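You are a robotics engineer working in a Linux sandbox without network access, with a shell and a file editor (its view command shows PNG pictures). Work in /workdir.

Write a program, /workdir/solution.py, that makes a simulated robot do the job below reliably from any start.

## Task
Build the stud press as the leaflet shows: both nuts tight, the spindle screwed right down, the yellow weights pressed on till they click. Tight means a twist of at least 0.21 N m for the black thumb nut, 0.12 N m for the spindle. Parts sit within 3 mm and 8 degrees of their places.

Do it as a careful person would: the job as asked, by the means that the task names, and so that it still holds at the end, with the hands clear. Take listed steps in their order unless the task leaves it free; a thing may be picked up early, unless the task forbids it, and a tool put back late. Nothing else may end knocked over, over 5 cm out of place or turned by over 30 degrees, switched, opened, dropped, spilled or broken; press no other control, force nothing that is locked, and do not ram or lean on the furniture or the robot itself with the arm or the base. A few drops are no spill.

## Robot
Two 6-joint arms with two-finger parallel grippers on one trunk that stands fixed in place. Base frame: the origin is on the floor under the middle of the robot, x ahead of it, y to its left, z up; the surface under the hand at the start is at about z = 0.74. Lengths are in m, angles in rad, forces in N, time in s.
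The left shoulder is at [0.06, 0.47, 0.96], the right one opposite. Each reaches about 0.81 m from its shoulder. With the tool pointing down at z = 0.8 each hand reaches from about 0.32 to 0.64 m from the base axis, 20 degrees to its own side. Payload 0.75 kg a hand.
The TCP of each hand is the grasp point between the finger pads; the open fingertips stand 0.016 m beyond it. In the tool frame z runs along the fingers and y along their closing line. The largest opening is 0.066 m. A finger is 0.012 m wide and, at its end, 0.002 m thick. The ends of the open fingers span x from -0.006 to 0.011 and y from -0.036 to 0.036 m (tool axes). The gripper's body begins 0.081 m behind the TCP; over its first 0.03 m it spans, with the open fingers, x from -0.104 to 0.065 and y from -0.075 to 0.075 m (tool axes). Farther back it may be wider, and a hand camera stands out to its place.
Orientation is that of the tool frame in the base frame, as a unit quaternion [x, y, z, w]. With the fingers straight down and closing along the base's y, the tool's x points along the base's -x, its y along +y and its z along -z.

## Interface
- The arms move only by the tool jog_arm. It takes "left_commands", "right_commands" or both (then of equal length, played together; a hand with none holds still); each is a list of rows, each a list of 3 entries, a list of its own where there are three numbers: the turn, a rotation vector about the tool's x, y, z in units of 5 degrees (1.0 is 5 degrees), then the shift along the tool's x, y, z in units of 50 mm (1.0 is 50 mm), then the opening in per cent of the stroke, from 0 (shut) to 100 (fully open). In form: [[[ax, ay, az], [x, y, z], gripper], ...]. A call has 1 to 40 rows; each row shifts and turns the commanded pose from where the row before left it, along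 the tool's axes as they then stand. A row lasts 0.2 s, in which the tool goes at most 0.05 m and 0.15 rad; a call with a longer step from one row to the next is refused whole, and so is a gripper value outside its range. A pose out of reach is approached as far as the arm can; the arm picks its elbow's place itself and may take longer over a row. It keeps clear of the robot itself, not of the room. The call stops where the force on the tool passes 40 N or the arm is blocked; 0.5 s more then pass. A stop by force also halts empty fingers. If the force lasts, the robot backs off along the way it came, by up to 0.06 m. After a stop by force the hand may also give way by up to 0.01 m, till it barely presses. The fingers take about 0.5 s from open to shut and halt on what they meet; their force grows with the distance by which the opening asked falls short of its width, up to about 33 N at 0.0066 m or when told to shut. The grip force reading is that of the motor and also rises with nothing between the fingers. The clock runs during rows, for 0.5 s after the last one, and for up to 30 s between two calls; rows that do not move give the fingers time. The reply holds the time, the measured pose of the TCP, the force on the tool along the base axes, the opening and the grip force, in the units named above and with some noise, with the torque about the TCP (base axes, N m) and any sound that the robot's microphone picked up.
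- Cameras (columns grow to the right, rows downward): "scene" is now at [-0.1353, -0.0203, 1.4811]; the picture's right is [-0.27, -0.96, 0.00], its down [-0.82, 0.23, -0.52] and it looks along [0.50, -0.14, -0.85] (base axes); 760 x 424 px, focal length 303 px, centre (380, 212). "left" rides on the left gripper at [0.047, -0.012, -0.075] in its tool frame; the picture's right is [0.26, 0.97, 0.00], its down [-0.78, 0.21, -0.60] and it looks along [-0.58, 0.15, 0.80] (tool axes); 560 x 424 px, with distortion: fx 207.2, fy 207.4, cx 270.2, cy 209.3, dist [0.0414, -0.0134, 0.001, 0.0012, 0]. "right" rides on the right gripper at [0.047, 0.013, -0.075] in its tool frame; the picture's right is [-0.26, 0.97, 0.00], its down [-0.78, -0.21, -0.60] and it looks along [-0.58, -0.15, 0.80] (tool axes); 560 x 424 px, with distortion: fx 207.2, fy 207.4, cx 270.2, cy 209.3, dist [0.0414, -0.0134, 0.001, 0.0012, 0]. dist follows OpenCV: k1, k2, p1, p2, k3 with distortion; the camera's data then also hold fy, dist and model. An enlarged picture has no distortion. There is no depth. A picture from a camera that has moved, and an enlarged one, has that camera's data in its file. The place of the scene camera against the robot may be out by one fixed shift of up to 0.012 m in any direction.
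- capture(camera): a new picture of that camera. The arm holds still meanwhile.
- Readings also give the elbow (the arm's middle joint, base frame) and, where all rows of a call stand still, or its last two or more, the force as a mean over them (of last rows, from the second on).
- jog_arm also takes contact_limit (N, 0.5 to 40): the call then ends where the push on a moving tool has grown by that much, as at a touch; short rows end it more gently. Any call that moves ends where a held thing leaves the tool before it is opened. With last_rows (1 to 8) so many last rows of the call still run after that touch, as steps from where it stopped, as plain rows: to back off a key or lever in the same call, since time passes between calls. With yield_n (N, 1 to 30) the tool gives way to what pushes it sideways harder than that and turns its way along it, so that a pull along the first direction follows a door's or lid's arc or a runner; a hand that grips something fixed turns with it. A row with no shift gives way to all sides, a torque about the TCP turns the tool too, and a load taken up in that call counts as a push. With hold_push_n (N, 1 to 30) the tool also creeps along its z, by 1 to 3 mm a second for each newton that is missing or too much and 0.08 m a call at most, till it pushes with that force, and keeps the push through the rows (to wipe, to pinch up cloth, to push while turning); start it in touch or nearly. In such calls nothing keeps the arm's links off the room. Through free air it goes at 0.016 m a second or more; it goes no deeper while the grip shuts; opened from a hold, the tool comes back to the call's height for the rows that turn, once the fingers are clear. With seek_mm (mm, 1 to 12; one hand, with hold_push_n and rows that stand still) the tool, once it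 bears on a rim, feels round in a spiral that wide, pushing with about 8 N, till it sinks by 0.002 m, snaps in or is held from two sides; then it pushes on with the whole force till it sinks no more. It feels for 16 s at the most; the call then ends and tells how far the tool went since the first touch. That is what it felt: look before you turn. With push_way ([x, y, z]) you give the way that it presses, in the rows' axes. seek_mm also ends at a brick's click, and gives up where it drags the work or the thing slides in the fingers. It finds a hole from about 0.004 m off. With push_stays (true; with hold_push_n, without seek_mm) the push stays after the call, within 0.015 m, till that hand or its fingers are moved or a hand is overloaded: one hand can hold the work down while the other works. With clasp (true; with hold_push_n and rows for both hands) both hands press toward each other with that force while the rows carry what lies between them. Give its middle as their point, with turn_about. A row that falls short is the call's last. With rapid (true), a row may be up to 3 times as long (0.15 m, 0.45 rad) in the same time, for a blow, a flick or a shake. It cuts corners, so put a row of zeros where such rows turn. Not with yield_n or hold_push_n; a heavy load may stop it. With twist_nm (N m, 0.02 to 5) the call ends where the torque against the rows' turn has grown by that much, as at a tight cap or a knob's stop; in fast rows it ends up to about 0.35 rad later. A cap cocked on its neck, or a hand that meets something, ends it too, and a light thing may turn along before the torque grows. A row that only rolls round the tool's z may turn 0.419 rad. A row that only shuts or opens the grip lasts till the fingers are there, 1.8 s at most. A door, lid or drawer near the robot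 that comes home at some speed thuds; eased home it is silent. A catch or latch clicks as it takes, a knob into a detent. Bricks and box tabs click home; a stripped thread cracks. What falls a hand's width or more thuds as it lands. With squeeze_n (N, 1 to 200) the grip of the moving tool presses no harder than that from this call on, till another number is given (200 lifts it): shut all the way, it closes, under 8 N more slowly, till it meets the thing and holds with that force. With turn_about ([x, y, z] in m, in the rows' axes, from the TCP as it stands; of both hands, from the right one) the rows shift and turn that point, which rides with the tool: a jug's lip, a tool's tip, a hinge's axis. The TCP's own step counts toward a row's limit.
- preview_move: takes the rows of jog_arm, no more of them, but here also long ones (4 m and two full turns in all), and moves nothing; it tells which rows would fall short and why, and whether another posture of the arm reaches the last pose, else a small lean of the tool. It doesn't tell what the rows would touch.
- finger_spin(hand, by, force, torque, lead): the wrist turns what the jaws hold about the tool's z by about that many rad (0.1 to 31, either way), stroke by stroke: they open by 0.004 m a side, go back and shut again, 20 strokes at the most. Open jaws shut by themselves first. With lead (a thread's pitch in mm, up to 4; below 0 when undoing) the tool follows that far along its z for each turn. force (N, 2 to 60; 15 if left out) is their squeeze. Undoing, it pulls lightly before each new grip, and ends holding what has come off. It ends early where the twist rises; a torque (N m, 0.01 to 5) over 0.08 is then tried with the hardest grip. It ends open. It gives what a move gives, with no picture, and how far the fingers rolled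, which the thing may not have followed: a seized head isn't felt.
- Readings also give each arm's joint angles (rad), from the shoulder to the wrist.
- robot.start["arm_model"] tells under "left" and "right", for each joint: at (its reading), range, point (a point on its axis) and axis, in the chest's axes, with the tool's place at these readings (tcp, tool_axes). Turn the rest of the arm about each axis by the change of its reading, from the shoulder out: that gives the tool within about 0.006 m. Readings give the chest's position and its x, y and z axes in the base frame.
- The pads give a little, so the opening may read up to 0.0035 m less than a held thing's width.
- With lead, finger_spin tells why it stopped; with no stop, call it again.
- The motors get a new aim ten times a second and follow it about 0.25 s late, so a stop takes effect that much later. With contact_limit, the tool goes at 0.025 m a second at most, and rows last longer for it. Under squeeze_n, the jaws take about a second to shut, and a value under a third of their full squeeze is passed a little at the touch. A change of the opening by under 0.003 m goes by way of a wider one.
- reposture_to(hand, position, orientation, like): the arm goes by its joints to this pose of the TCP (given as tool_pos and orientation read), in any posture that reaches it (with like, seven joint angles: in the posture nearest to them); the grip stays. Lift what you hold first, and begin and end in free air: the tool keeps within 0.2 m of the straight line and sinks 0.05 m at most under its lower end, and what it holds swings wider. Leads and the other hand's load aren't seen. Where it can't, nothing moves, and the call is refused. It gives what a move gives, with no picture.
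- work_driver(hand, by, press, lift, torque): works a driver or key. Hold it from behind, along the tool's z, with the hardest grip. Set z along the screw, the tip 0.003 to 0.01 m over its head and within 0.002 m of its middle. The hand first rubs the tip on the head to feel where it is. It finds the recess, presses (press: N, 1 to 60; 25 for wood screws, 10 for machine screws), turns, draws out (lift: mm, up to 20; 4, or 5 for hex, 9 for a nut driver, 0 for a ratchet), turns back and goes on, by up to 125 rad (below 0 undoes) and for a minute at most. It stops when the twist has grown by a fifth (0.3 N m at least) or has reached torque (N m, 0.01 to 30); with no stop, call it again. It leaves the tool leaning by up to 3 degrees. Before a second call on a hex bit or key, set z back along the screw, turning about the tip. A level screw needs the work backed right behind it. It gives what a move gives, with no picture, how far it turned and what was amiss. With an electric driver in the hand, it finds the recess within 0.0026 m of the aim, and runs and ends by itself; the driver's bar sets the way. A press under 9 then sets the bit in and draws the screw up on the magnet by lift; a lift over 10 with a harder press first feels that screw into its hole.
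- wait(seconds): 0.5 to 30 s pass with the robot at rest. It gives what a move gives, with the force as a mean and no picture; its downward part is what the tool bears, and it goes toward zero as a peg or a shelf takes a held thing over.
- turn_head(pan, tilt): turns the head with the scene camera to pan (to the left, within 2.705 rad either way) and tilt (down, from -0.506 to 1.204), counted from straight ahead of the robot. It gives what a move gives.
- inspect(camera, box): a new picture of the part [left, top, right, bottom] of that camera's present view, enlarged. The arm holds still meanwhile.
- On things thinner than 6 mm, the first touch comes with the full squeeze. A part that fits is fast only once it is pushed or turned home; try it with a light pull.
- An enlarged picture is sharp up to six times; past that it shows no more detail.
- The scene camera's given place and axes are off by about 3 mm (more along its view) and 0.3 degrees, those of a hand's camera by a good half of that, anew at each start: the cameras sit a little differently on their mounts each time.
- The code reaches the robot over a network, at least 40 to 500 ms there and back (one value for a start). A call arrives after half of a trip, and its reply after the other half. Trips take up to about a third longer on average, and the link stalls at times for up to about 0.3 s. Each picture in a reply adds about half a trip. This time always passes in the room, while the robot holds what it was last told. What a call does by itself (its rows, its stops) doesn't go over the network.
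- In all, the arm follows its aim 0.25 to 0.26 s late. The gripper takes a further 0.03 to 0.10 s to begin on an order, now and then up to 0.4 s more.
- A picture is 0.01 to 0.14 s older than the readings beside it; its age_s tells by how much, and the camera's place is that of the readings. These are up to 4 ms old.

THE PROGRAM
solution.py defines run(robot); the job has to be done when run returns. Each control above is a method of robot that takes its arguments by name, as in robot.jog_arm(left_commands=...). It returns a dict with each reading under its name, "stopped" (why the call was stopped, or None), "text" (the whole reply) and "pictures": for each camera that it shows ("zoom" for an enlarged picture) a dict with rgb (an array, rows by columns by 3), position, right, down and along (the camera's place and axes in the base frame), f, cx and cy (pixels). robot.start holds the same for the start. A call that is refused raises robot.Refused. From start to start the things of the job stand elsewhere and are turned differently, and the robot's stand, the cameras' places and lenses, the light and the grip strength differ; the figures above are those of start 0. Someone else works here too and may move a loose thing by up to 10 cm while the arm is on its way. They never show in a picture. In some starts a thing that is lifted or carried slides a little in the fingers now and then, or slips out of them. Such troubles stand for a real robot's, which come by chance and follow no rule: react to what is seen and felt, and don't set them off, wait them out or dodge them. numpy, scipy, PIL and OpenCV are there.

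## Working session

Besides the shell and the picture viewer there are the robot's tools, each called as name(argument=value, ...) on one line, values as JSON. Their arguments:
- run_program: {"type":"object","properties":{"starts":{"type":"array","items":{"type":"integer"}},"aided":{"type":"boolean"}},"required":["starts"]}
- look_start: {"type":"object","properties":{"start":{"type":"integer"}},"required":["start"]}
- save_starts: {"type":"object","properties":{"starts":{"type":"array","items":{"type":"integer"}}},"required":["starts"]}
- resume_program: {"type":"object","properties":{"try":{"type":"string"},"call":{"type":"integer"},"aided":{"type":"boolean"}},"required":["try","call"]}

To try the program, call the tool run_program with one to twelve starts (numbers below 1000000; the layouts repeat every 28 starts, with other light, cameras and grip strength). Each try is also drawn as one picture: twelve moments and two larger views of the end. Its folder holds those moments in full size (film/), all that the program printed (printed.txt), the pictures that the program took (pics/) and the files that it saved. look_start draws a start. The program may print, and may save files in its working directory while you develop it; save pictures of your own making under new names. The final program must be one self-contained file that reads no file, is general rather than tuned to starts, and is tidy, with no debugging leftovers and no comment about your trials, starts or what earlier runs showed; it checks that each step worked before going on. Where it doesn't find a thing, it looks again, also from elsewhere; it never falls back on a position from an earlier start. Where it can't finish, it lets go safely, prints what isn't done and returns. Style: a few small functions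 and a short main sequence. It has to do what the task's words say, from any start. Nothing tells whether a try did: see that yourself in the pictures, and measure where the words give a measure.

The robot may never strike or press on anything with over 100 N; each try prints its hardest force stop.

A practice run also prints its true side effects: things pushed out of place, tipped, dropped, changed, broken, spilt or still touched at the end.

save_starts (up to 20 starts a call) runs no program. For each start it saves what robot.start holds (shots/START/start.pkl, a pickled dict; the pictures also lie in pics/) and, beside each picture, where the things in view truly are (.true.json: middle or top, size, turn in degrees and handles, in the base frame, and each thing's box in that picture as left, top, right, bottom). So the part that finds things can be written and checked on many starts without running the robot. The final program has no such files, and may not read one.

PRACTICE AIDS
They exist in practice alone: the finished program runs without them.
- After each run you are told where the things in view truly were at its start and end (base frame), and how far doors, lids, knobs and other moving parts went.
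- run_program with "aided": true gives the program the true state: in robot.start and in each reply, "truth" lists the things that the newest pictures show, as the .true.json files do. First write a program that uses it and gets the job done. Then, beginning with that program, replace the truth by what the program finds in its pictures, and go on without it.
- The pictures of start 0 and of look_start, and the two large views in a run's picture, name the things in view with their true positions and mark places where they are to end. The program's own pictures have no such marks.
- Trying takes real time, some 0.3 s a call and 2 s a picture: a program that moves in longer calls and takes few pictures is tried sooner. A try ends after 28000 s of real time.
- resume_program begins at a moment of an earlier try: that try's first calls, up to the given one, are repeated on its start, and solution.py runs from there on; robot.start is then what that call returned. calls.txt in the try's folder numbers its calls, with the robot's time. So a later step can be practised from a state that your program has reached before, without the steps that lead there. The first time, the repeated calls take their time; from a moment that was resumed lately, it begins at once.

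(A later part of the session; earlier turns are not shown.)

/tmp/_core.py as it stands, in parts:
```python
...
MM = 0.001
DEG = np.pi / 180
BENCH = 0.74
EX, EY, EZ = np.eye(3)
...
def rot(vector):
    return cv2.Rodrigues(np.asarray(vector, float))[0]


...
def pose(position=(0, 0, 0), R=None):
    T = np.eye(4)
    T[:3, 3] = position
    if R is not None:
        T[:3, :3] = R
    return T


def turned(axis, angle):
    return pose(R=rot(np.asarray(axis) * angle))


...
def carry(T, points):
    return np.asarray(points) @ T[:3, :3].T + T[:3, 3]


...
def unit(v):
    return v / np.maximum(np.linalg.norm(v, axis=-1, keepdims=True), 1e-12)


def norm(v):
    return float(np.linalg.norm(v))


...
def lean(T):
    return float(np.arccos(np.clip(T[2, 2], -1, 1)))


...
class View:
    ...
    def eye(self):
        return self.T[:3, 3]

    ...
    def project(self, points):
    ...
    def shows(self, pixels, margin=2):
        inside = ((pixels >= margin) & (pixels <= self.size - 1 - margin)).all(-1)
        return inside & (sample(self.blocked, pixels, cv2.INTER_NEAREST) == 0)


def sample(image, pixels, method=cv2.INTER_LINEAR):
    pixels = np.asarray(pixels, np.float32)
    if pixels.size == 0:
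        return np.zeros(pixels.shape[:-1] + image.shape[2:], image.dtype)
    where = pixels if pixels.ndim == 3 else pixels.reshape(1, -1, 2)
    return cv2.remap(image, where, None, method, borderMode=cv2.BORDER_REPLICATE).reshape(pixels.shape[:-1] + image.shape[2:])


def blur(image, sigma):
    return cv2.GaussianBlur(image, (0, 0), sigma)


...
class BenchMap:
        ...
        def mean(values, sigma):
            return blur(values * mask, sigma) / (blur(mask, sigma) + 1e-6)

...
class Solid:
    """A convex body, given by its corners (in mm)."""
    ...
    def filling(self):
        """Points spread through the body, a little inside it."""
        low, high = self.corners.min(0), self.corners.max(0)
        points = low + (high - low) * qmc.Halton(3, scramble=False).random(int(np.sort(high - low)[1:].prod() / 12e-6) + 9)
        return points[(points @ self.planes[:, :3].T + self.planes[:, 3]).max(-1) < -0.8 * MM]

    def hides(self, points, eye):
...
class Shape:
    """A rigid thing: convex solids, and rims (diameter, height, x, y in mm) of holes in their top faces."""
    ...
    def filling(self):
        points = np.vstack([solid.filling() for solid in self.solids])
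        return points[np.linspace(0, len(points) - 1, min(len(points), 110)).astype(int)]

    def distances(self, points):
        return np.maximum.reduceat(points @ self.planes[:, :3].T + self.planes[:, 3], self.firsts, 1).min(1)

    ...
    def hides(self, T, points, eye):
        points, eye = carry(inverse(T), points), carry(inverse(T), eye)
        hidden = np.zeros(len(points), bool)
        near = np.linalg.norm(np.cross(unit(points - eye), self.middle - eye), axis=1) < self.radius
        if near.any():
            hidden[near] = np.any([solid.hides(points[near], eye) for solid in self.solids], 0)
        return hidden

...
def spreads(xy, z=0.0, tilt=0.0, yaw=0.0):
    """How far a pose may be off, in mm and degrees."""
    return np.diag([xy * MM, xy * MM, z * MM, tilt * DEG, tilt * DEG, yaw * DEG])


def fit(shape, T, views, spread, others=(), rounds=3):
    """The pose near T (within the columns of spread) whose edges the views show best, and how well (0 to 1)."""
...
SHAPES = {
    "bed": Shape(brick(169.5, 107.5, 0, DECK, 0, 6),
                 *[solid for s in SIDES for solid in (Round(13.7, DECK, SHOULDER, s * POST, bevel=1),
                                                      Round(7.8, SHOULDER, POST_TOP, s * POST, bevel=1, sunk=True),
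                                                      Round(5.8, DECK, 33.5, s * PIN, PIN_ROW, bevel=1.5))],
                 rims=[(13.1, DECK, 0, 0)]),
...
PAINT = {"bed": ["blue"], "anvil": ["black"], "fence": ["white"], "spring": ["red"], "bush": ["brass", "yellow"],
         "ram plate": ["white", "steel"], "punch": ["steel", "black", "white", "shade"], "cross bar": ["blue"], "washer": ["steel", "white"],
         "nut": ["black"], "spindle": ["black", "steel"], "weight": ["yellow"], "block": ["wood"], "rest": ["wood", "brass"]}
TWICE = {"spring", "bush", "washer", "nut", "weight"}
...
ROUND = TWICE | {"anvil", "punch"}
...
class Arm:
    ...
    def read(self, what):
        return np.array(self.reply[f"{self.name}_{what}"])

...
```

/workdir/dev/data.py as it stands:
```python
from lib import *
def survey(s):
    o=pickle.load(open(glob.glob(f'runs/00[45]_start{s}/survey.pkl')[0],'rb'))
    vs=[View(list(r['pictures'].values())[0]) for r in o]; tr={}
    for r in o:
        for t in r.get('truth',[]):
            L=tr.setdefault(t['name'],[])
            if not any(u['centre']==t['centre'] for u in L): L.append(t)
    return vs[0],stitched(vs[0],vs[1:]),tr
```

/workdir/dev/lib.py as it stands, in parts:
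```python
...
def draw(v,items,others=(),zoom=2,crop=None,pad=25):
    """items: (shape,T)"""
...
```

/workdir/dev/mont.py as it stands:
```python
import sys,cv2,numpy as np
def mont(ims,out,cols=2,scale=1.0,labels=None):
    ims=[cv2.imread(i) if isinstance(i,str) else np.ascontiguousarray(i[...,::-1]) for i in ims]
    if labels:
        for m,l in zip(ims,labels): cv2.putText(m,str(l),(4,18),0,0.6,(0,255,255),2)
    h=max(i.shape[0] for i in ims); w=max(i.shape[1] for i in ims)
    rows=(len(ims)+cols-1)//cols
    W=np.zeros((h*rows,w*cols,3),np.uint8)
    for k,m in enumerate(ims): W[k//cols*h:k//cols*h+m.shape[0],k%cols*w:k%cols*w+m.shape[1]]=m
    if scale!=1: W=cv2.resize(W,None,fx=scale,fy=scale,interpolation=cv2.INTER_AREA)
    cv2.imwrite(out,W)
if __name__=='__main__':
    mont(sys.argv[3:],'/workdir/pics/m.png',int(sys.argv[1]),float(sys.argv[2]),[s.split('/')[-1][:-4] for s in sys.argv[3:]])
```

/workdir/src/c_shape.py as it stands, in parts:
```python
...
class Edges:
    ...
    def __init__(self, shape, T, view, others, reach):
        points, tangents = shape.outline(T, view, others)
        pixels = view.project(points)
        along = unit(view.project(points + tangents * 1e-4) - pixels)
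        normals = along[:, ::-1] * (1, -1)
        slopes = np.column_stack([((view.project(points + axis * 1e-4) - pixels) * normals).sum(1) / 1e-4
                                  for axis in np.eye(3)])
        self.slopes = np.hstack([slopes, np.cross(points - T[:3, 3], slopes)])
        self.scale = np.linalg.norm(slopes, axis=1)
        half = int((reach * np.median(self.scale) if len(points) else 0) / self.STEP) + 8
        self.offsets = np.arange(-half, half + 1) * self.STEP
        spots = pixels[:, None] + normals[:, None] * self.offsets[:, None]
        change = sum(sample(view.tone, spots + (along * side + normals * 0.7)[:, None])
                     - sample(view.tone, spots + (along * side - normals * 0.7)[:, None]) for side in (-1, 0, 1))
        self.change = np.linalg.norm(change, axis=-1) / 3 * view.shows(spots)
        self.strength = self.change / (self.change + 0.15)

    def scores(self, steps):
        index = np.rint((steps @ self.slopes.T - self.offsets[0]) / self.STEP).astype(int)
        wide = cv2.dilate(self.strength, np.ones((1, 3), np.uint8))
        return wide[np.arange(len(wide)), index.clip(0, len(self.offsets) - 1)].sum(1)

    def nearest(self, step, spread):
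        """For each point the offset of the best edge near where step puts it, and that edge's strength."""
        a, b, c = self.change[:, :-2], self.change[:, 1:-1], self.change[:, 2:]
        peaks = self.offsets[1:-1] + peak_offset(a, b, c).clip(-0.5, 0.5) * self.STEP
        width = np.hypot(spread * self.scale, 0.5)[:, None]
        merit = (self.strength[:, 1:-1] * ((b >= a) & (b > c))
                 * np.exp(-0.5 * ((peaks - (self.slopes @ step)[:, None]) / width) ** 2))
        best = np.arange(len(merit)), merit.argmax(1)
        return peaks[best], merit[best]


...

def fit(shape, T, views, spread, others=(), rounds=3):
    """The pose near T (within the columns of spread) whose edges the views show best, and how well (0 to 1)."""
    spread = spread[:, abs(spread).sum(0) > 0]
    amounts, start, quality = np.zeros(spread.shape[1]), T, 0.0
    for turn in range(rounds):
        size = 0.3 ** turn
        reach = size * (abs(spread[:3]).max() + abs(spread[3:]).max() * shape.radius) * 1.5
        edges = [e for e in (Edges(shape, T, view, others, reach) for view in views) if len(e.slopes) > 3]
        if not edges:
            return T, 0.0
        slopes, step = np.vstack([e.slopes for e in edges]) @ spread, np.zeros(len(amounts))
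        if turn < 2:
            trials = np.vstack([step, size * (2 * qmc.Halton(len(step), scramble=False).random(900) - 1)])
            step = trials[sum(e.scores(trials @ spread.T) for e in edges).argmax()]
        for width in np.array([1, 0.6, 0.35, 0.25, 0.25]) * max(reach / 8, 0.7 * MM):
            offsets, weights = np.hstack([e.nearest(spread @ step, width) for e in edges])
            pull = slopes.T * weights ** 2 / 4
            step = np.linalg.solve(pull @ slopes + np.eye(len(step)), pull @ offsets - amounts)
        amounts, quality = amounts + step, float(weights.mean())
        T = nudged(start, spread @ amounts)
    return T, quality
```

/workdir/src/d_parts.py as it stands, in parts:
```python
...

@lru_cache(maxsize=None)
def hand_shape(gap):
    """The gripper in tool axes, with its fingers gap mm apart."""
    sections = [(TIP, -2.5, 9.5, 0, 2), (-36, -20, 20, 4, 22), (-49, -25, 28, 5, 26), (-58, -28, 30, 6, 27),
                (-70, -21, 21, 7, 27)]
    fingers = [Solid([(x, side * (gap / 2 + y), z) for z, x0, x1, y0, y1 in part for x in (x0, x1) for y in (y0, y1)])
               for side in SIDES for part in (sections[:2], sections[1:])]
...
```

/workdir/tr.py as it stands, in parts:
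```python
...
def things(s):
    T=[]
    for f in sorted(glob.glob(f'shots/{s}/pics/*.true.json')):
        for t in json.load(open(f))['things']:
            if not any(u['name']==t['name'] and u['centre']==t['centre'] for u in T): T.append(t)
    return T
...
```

View /workdir/pics/m0.png

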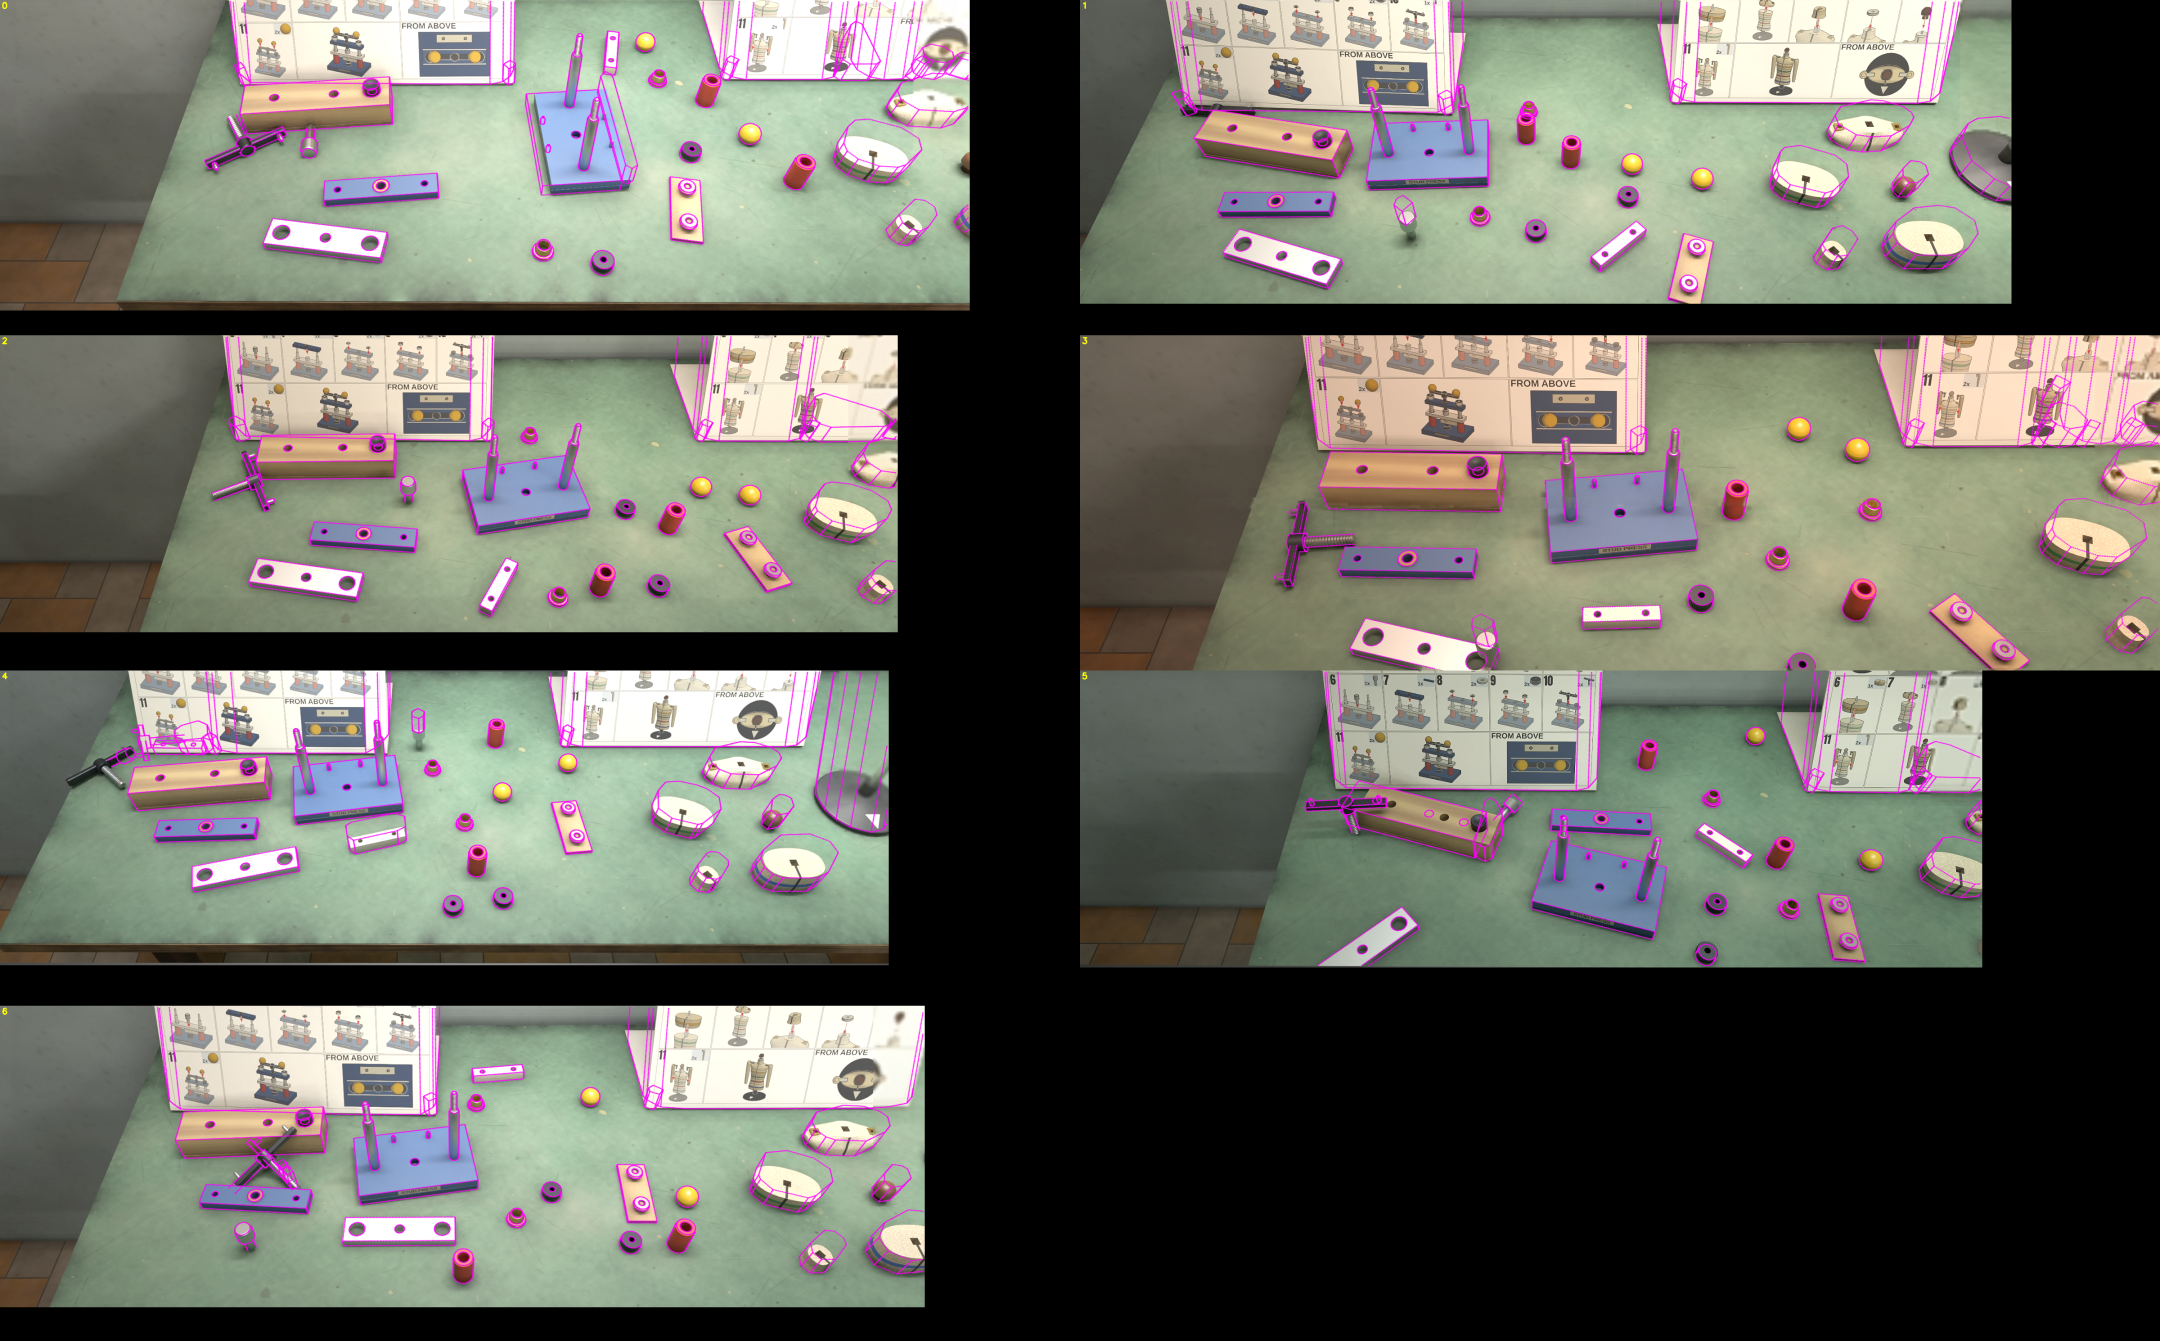

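```bash
cd /workdir; cat > src/g_find.py <<'E'

# ---------------------------------------------------------------- finding things

class Thing:
    def __init__(self, kind, T, shape=None):
        self.kind, self.T, self.shape = kind, T, shape or SHAPES[kind]
        self.fitted = False

    @property
    def middle(self):
        return carry(self.T, self.shape.middle)


def taken(points, view, things):
    """Whether known things hide the points, or lie behind them and explain the colour there."""
    found = np.zeros(len(points), bool)
    rays = points - view.eye
    behind = view.eye + rays * (BENCH - view.eye[2]) / np.minimum(rays[:, 2:], -0.01)
    for thing in things:
        inside = thing.shape.hides(thing.T, behind, view.eye)
        if inside.any() and thing.kind in PAINT:
            inside[inside] = (thing.shape.hides(thing.T, points[inside], view.eye)
                              | view.tinted(view.project(points[inside]), PAINT[thing.kind]))
        found |= inside
    return found


def coverage(kind, T, view, things):
    """The shares of a part at T that the view shows in its colour, and that it can show at all."""
    points = carry(T, SHAPES[kind].filling)
    pixels = view.project(points)
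    free = view.shows(pixels) & ~taken(points, view, things)
    return (view.tinted(pixels, PAINT[kind]) & free).mean(), free.mean()


def plan_of(view, colours, step=2 * MM, height=0.0):
    """Cells of a level plane over the bench, and whether the view shows one of the colours there."""
    rows, columns = np.meshgrid(np.arange(0.17, 0.86, step), np.arange(-0.8, 0.72, step), indexing="ij")
    cells = np.dstack([rows, columns, np.full(rows.shape, BENCH + height)])
    return cells, view.tinted(view.project(cells), colours).astype(np.uint8)


def patches(mask, width):
    """The parts of a mask that are at least so many cells wide, largest first."""
    wide = cv2.morphologyEx(mask, cv2.MORPH_OPEN, np.ones((width | 1,) * 2, np.uint8))
    _, labels, stats, _ = cv2.connectedComponentsWithStats(wide)
    return [labels == k + 1 for k in np.argsort(-stats[1:, cv2.CC_STAT_AREA])]


def obstacle(footprint, rise):
    outline = cv2.approxPolyDP(cv2.convexHull(footprint[:, :2].astype(np.float32)), 2 * MM, True)[:, 0]
    outline = np.column_stack([outline, np.full(len(outline), BENCH)])
    return Thing("obstacle", np.eye(4), Shape(Solid(np.vstack([outline, outline + rise]) / MM)))


def find_table(view):
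    cells, green = plan_of(view, ["green"])
    return obstacle(cells[patches(green, 9)[0]], (0, 0, -0.2))


def inset(table, points):
    """How far inside the bench's outline the points lie."""
    return -table.shape.distances(points.reshape(-1, 3) * (1, 1, 0) + EZ * (BENCH - 0.1)).reshape(points.shape[:-1])


def find_clutter(view, things, table, width):
    """Whatever else stands on the bench and is wider than width. The leaflets lean back as they rise."""
    cells, green = plan_of(view, ["green"])
    other = (green == 0) & (inset(table, cells) > 0) & view.shows(view.project(cells))
    other[other] = ~np.any([thing.shape.hides(thing.T, cells[other], view.eye) for thing in things], 0)
    return [obstacle(cells[cv2.dilate(patch.astype(np.uint8), None) > 0], (0.19, 0, 0.25) if patch.sum() > 4000 else (0, 0, 0.035))
            for patch in patches(cv2.medianBlur(other.astype(np.uint8), 5), int(width / (2 * MM)))]


def resting(kind, tip=0, roll=0):
    """The pose of a part on z = 0, tipped about its x and rolled about its shank by so many degrees."""
    shape, R = SHAPES[kind], rot(EX * tip * DEG) @ rot(EZ * roll * DEG)
    return pose(-R @ shape.filling.mean(0) * (1, 1, 0) - EZ * (shape.corners @ R[2]).min(), R)


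def rests(kind):
    """The ways in which a part can lie."""
    ways = {"spindle": [(85, 0), (70, 20), (70, -20)], "punch": [(90, 0)]}.get(kind, [])
    return [resting(kind, *way) for way in [(0, 0), *ways]]


def seats(kind, things):
    """Places that hold a part off the bench."""
    spots = {("anvil", "block"): [(80, 31)], ("spindle", "block"): [(-60, 6), (25, 6)],
             ("punch", "block"): [(25, 12), (-60, 12)], ("washer", "rest"): [(-28, 13), (28, 13)]}
    return [thing.T @ pose((x * MM, 0, z * MM)) for thing in things for x, z in spots.get((kind, thing.kind), [])]


def yaws(kind, T):
    if kind in ROUND and abs(T[2, 2]) > 0.99:
        return [0.0]
    return np.arange(0, 360 if lean(T) > 0.1 else 180, 10) * DEG


def peaks(values, places, apart, count):
    values, found = np.array(values, float), []
    while len(found) < count and values.max(initial=0) > max(0.1, 0.3 * values[found[:1]].sum()):
        found.append(values.argmax())
        values[np.linalg.norm(places - places[found[-1]], axis=1) < apart] = 0
    return found


def guesses(kind, view, things, table):
    """Rough poses at which the view shows a patch of a part's colour and form."""
    shape, found = SHAPES[kind], []
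    step = np.clip(np.sort(shape.high - shape.low)[1] / 8, 2.5 * MM, 7 * MM) if kind != "spindle" else 3 * MM
    for rest in rests(kind):
        centre = carry(rest, shape.filling.mean(0))
        cells, tinted = plan_of(view, PAINT[kind], step, centre[2])
        tinted[tinted > 0] = ~taken(cells[tinted > 0], view, things)
        solid = cv2.medianBlur(tinted & ~plan_of(view, ["green"], step, centre[2])[1], 3) & (inset(table, cells) > -0.01)
        spots = cells[cv2.dilate(solid, np.ones((7, 7), np.uint8)) > 0] * (1, 1, 0) + EZ * BENCH
        tinted = blur(tinted.astype(np.float32), 0.8)

        def shares(points):
            rays = spots[:, None] + points - view.eye
            points = view.eye + rays * (cells[0, 0, 2] - view.eye[2]) / rays[..., 2:]
            return sample(tinted, (points - cells[0, 0])[..., 1::-1] / step).mean(1)

        for yaw in yaws(kind, rest) if len(spots) else []:
            turn = turned(EZ, yaw) @ rest
            body = carry(turn, shape.filling[::2])
            halo = body + unit((body - centre) * (1, 1, 0)) @ rot(EZ * 0.8) * 4 * step
            scores = shares(body) - 0.7 * shares(halo)
            found += [(scores[k], pose(spots[k]) @ turn) for k in peaks(scores, spots, 6 * step, 12)]
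    found += [(1, seat @ turned(EZ, yaw)) for seat in seats(kind, things) for yaw in yaws(kind, seat)]
    marks = np.array([carry(T, [shape.middle + axis * (shape.high - shape.low) / 2 for axis in (EZ, -EZ, EX * (kind not in ROUND))]).ravel() for _, T in found])
    return [found[k][1] for k in peaks([score for score, _ in found], marks, 6 * step, 50 if kind in ("punch", "spindle") else 12)]


def slack(kind, T, size):
    """How a part near T may be placed otherwise, within size mm."""
    if lean(T) > 20 * DEG or kind == "spindle":
        return spreads(size, size / 2, size, 1.5 * size)
    return spreads(size, 0, 0, 0 if kind in ROUND else size)


def judged(kind, T, views, things, size, rounds=3):
    """How sure it is that the views show the part near T, and its pose there."""
    near = [thing for thing in things if norm(thing.middle - T[:3, 3]) < thing.shape.radius + 0.25]
    T, quality = fit(SHAPES[kind], T, views, slack(kind, T, size), [(thing.shape, thing.T) for thing in near], rounds)
    share, free = np.sum([coverage(kind, T, view, near) for view in views], 0)
    return quality * min(1, share / (0.7 * free + 0.1)), T


def best(findings, count):
    return sorted(findings, key=lambda finding: -finding[0])[:count]


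def find(kind, views, things, table):
    """The surest pose of a part of this kind that the first view shows, with how sure it is."""
    found = [judged(kind, T, views, things, 8, 1) for T in guesses(kind, views[0], things, table)]
    flips = [np.eye(4)] + [pose((0, y * MM, 0)) @ turned(EZ, np.pi) for y in {"bed": (0, 12), "block": (0,)}.get(kind, ())]
    for count, size in ((6, 7), (2, 4)):
        found = [judged(kind, T @ flip, views, things, size) for _, T in best(found, count) for flip in flips]
    return best(found + [(0, None)], 1)[0]
E
cat > dev/t_find.py <<'E'
from data import *
NAMES={'bed':'press bed','anvil':'black anvil die','fence':'white fence bar','ram plate':'ram plate','punch':'steel punch die','cross bar':'blue cross bar','spring':'red rubber spring','bush':'brass guide bush','washer':'thick washer','nut':'black thumb nut','spindle':'spindle','weight':'yellow fly weight','rest':'washer rest'}
for s in map(int,sys.argv[1:]):
    w,v,tr=survey(s); t0=time.time(); off=None
    table=find_table(w); things=[]; line=f'start {s}'
    for kind in ['bed','block',70,'cross bar','ram plate','rest','spring','weight','fence',36,'anvil','nut','bush','washer','spindle','punch',14]:
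        if kind not in SHAPES:
            c=find_clutter(v,things,table,kind*MM); things+=c; line+=f' [{len(c)}]'; continue
        line+=f' |{kind[:3]}'
        for n in range(1+(kind in TWICE)):
            q,T=find(kind,[v],things,table)
            if T is None: line+=' none'; continue
            m=carry(T,SHAPES[kind].middle)
            if off is None: off=np.array(tr['press bed'][0]['centre'])-m
            d=min([norm((np.array(t['centre'])-m-off)[:2]) for t in tr.get(NAMES.get(kind),[])],default=0)/MM
            if q>0.25: things.append(Thing(kind,T))
            line+=f" {q*100:.0f}"+(f"!{d:.0f}" if d>4 and kind!='weight' else '')
    print(line,f'{time.time()-t0:.0f}s')
    cv2.imwrite(f'pics/f{s}.png',draw(v,[(t.shape,t.T) for t in things],zoom=1)[:,100:,::-1])
E
cat > dev/t_all.sh <<'E'
./py dev/t_find.py 0 1 2 3 4 5 6 > /tmp/o1 2>&1 & ./py dev/t_find.py 7 8 9 10 11 12 13 >/tmp/o2 2>&1; wait; tail -qn 12 /tmp/o1 /tmp/o2
E
bash dev/t_all.sh
```

```text
start 0 |bed 56 |blo 43 [2] |cro 55 |ram 58 |res 63 |spr 46 46 |wei 48 41 |fen 42 [3] |anv 42 |nut 47 41 |bus 53 48 |was 48 48 |spi 52!6 |pun 37 [1] 36s
start 1 |bed 47 |blo 44 [2] |cro 61 |ram 62 |res 53 |spr 62 61 |wei 49 49 |fen 58 [4] |anv 31!437 |nut 47 12!621 |bus 61 56 |was 64 62 |spi 17!189 |pun 57 [3] 40s
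start 2 |bed 53 |blo 55 [2] |cro 61 |ram 59 |res 62 |spr 55 52 |wei 53 50 |fen 60 [2] |anv 50 |nut 46 44 |bus 58 53 |was 51 51 |spi 46 |pun 48 [2] 46s
start 3 |bed 47 |blo 56 [2] |cro 64 |ram 65 |res 65 |spr 63 53 |wei 56 55 |fen 69 [2] |anv 57 |nut 55 52 |bus 59 47 |was 66 61 |spi 41!8 |pun 59!7 [2] 45s
start 4 |bed 24 |blo 51 [4] |cro 52!10 |ram 42!11 |res 70 |spr 56!10 51!7 |wei 54 43 |fen 33!382 [3] |anv 48!9 |nut 46!12 45!12 |bus 51!9 49!9 |was 50!11 50!10 |spi 35!94 |pun 50!8 [5] 41s
start 5 |bed 60 |blo 39 [2] |cro 62 |ram 39!22 |res 58 |spr 54 53 |wei 62 56 |fen 54 [1] |anv 68 |nut 59 58 |bus 56 53 |was 60 53 |spi 49!5 |pun 44 [2] 42s
start 6 |bed 44 |blo 52 [2] |cro 59 |ram 49 |res 70 |spr 59 54 |wei 52 47 |fen 37 [3] |anv 46 |nut 49 46 |bus 54 51 |was 50 49 |spi 42 |pun 48 [2] 30s
start 7 |bed 58 |blo 63 [2] |cro 59 |ram 68 |res 70 |spr 59 54 |wei 54 52 |fen 77 [2] |anv 58 |nut 53 45 |bus 60 51 |was 67 67 |spi 14!741 |pun 39!213 [3] 40s
start 8 |bed 63 |blo 59 [2] |cro 63 |ram 69 |res 66 |spr 55 53 |wei 55 51 |fen 50 [4] |anv 59 |nut 53 49 |bus 54 54 |was 58 56 |spi 48!5 |pun 44 [3] 36s
start 9 |bed 22 |blo 54 [3] |cro 63!14 |ram 60!14 |res 67 |spr 58!13 54!14 |wei 69 57 |fen 56!13 [4] |anv 52!14 |nut 50!13 49!13 |bus 51!11 50!11 |was 51!12 50!12 |spi 37!14 |pun 45!14 [4] 38s
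start 10 |bed 22 |blo 58 [3] |cro 58!20 |ram 63!20 |res 57 |spr 54!21 45!20 |wei 53 52 |fen 53!20 [3] |anv 48!21 |nut 48!19 47!20 |bus 56!21 52!21 |was 48!20 47!20 |spi 37!20 |pun 48!20 [4] 43s
start 11 |bed 48 |blo 54 [2] |cro 59 |ram 52 |res 75 |spr 62 61 |wei 62 57 |fen 66 [3] |anv 64 |nut 53 46 |bus 63 55 |was 67 63 |spi 21!725 |pun 55!4 [5] 42s
start 12 |bed 59 |blo 56 [2] |cro 67 |ram 68 |res 54 |spr 54 53 |wei 57 53 |fen 49 [3] |anv 60 |nut 57 56 |bus 66 55 |was 68 58 |spi 42 |pun 42 [3] 39s
start 13 |bed 59 |blo 51 [2] |cro 60 |ram 65 |res 66 |spr 49 48 |wei 50 47 |fen 59 [4] |anv 55!175 |nut 52 47 |bus 59 51 |was 56 55 |spi 55 |pun 36!5 [3] 35s
```

```bash
cd /workdir; python3 - <<'E'
p='src/c_shape.py'; s=open(p).read()
a=s.index('    def scores(self, steps)'); b=s.index('    def nearest')
s=s[:a]+'''    def scores(self, steps, tolerance):
        index = np.rint((steps @ self.slopes.T - self.offsets[0]) / self.STEP).astype(int)
        width = int(tolerance * np.median(self.scale) / self.STEP) * 2 + 3
        wide = cv2.blur(cv2.dilate(self.strength, np.ones((1, width), np.uint8)), (width - 2, 1))
        return wide[np.arange(len(wide)), index.clip(0, len(self.offsets) - 1)].sum(1)

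'''+s[b:]
a=s.index('        if turn < 2:'); b=s.index('        for width in np.array([1, 0.6')
s=s[:a]+'''        for part in (1, 0.5, 0.25) if turn < 2 else ():
            trials = np.vstack([step, step + size * part * scatter(len(step))])
            step = trials[sum(e.scores(trials @ spread.T, reach * part / 16) for e in edges).argmax()]
'''+s[b:]
s=s.replace('''def fit(shape''','''@lru_cache(maxsize=None)
def scatter(dimensions):
    return 2 * qmc.Halton(dimensions, scramble=False).random(100 * dimensions) - 1


def fit(shape''')
s=s.replace("np.array([1, 0.6, 0.35, 0.25, 0.25]) * max(reach / 8, 0.7 * MM)","np.array([1, 0.6, 0.35, 0.25]) * max(reach / 12, 0.7 * MM)")
s=s.replace("        points, tangents = shape.outline(T, view, others)\n        pixels = view.project(points)\n","        points, tangents = shape.outline(T, view, others)\n        points, tangents = points[::len(points) // 250 + 1], tangents[::len(points) // 250 + 1]\n        pixels = view.project(points)\n")
open(p,'w').write(s)
p='src/g_find.py'; s=open(p).read()
s=s.replace('''    found += [(1, seat @ turned(EZ, yaw)) for seat in seats(kind, things) for yaw in yaws(kind, seat)]
''','')
s=s.replace('''    found = [judged(kind, T, views, things, 8, 1) for T in guesses(kind, views[0], things, table)]
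    flips = [np.eye(4)] + [pose((0, y * MM, 0)) @ turned(EZ, np.pi) for y in {"bed": (0, 12), "block": (0,)}.get(kind, ())]
    for count, size in ((6, 7), (2, 4)):
        found = [judged(kind, T @ flip, views, things, size) for _, T in best(found, count) for flip in flips]
    return best(found + [(0, None)], 1)[0]
''','''    flips = [np.eye(4)] + [pose((0, y * MM, 0)) @ turned(EZ, np.pi) for y in {"bed": (0, 12), "block": (0,)}.get(kind, ())]
    first = 16 if SHAPES[kind].radius > 0.075 else 8

    def sifted(poses):
        found = [judged(kind, T, views, things, first, 1) for T in poses]
        for count, size in ((6, first), (2, 4)):
            found = [judged(kind, T @ flip, views, things, size) for _, T in best(found, count) for flip in flips]
        return best(found + [(0, None)], 1)[0]

    seated = sifted([seat @ turned(EZ, yaw) for seat in seats(kind, things) for yaw in yaws(kind, seat)])
    return seated if seated[0] > 0.38 else best([seated, sifted(guesses(kind, views[0], things, table))], 1)[0]
''')
s=s.replace("0 if kind in ROUND else size)","0 if kind in ROUND else min(size, 8))")
open(p,'w').write(s)
E
bash dev/t_all.sh
```

```text
start 0 |bed 56 |blo 43 [2] |cro 55 |ram 58 |res 63 |spr 46 46 |wei 48 40 |fen 42 [3] |anv 41 |nut 47 41 |bus 53 48 |was 48 48 |spi 35 |pun 36 [1] 21s
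start 1 |bed 47 |blo 59 [2] |cro 61 |ram 62 |res 53 |spr 62 61 |wei 49 49 |fen 58 [4] |anv 63 |nut 55 47 |bus 61 56 |was 64 62 |spi 15!728 |pun 57 [2] 21s
start 2 |bed 53 |blo 54 [2] |cro 61 |ram 60 |res 62 |spr 55 52 |wei 53 51 |fen 61 [2] |anv 50 |nut 47 44 |bus 58 53 |was 51 51 |spi 49 |pun 48 [2] 24s
start 3 |bed 47 |blo 56 [2] |cro 64 |ram 65 |res 65 |spr 63 53 |wei 56 54 |fen 69 [2] |anv 57 |nut 55 52 |bus 59 47 |was 66 61 |spi 48 |pun 59!7 [2] 23s
start 4 |bed 38 |blo 51 [3] |cro 52 |ram 43 |res 70 |spr 56 51 |wei 55 42 |fen 34!380 [3] |anv 49 |nut 45 45 |bus 51 50 |was 50 50 |spi 26!95 |pun 50 [6] 21s
start 5 |bed 60 |blo 57 [2] |cro 62 |ram 80 |res 59 |spr 54 53 |wei 62 56 |fen 54 [1] |anv 68 |nut 59 58 |bus 56 53 |was 60 53 |spi 48!5 |pun 50 [2] 25s
start 6 |bed 44 |blo 52 [2] |cro 60 |ram 49 |res 70 |spr 59 55 |wei 52 48 |fen 37 [3] |anv 46 |nut 49 46 |bus 51 51 |was 50 49 |spi 41 |pun 48 [2] 27s
start 7 |bed 59 |blo 63 [2] |cro 59 |ram 68 |res 70 |spr 59 54 |wei 53 52 |fen 77 [2] |anv 59 |nut 53 45 |bus 59 51 |was 67 67 |spi 16!189 |pun 38!213 [3] 23s
start 8 |bed 62 |blo 59 [2] |cro 63 |ram 69 |res 66 |spr 55 53 |wei 55 51 |fen 50 [4] |anv 59 |nut 55 49 |bus 54 54 |was 58 55 |spi 57 |pun 44 [3] 23s
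start 9 |bed 51 |blo 55 [2] |cro 63 |ram 60 |res 67 |spr 58 54 |wei 68 57 |fen 56 [4] |anv 52 |nut 51 49 |bus 51 50 |was 51 50 |spi 35 |pun 45 [5] 20s
start 10 |bed 57 |blo 58 [2] |cro 58 |ram 64 |res 57 |spr 54 45 |wei 53 52 |fen 53 [3] |anv 48 |nut 48 47 |bus 56 52 |was 47 47 |spi 30 |pun 48 [4] 23s
start 11 |bed 47 |blo 54 [2] |cro 59 |ram 53 |res 75 |spr 62 62 |wei 62 57 |fen 66 [3] |anv 64 |nut 53 46 |bus 63 55 |was 67 63 |spi 50!7 |pun 55!4 [4] 21s
start 12 |bed 59 |blo 56 [2] |cro 67 |ram 69 |res 54 |spr 54 53 |wei 57 54 |fen 49 [3] |anv 60 |nut 57 56 |bus 66 55 |was 68 57 |spi 42 |pun 42 [3] 27s
start 13 |bed 60 |blo 50 [2] |cro 60 |ram 65 |res 66 |spr 48 48 |wei 50 48 |fen 59 [4] |anv 52 |nut 52 47 |bus 59 51 |was 56 56 |spi 58 |pun 36!4 [3] 19s
```

```bash
cd /workdir; python3 - <<'E'
import cv2,sys; sys.path.insert(0,'dev')
from mont import mont
ims=[cv2.imread(f'pics/f{s}.png')[y:y+380,x:x+w,::-1].copy() for s,x,y,w in((4,100,50,900),(7,200,100,600))]
mont(ims,'pics/m.png',2,0.9)
E
```

```text
(no output)
```

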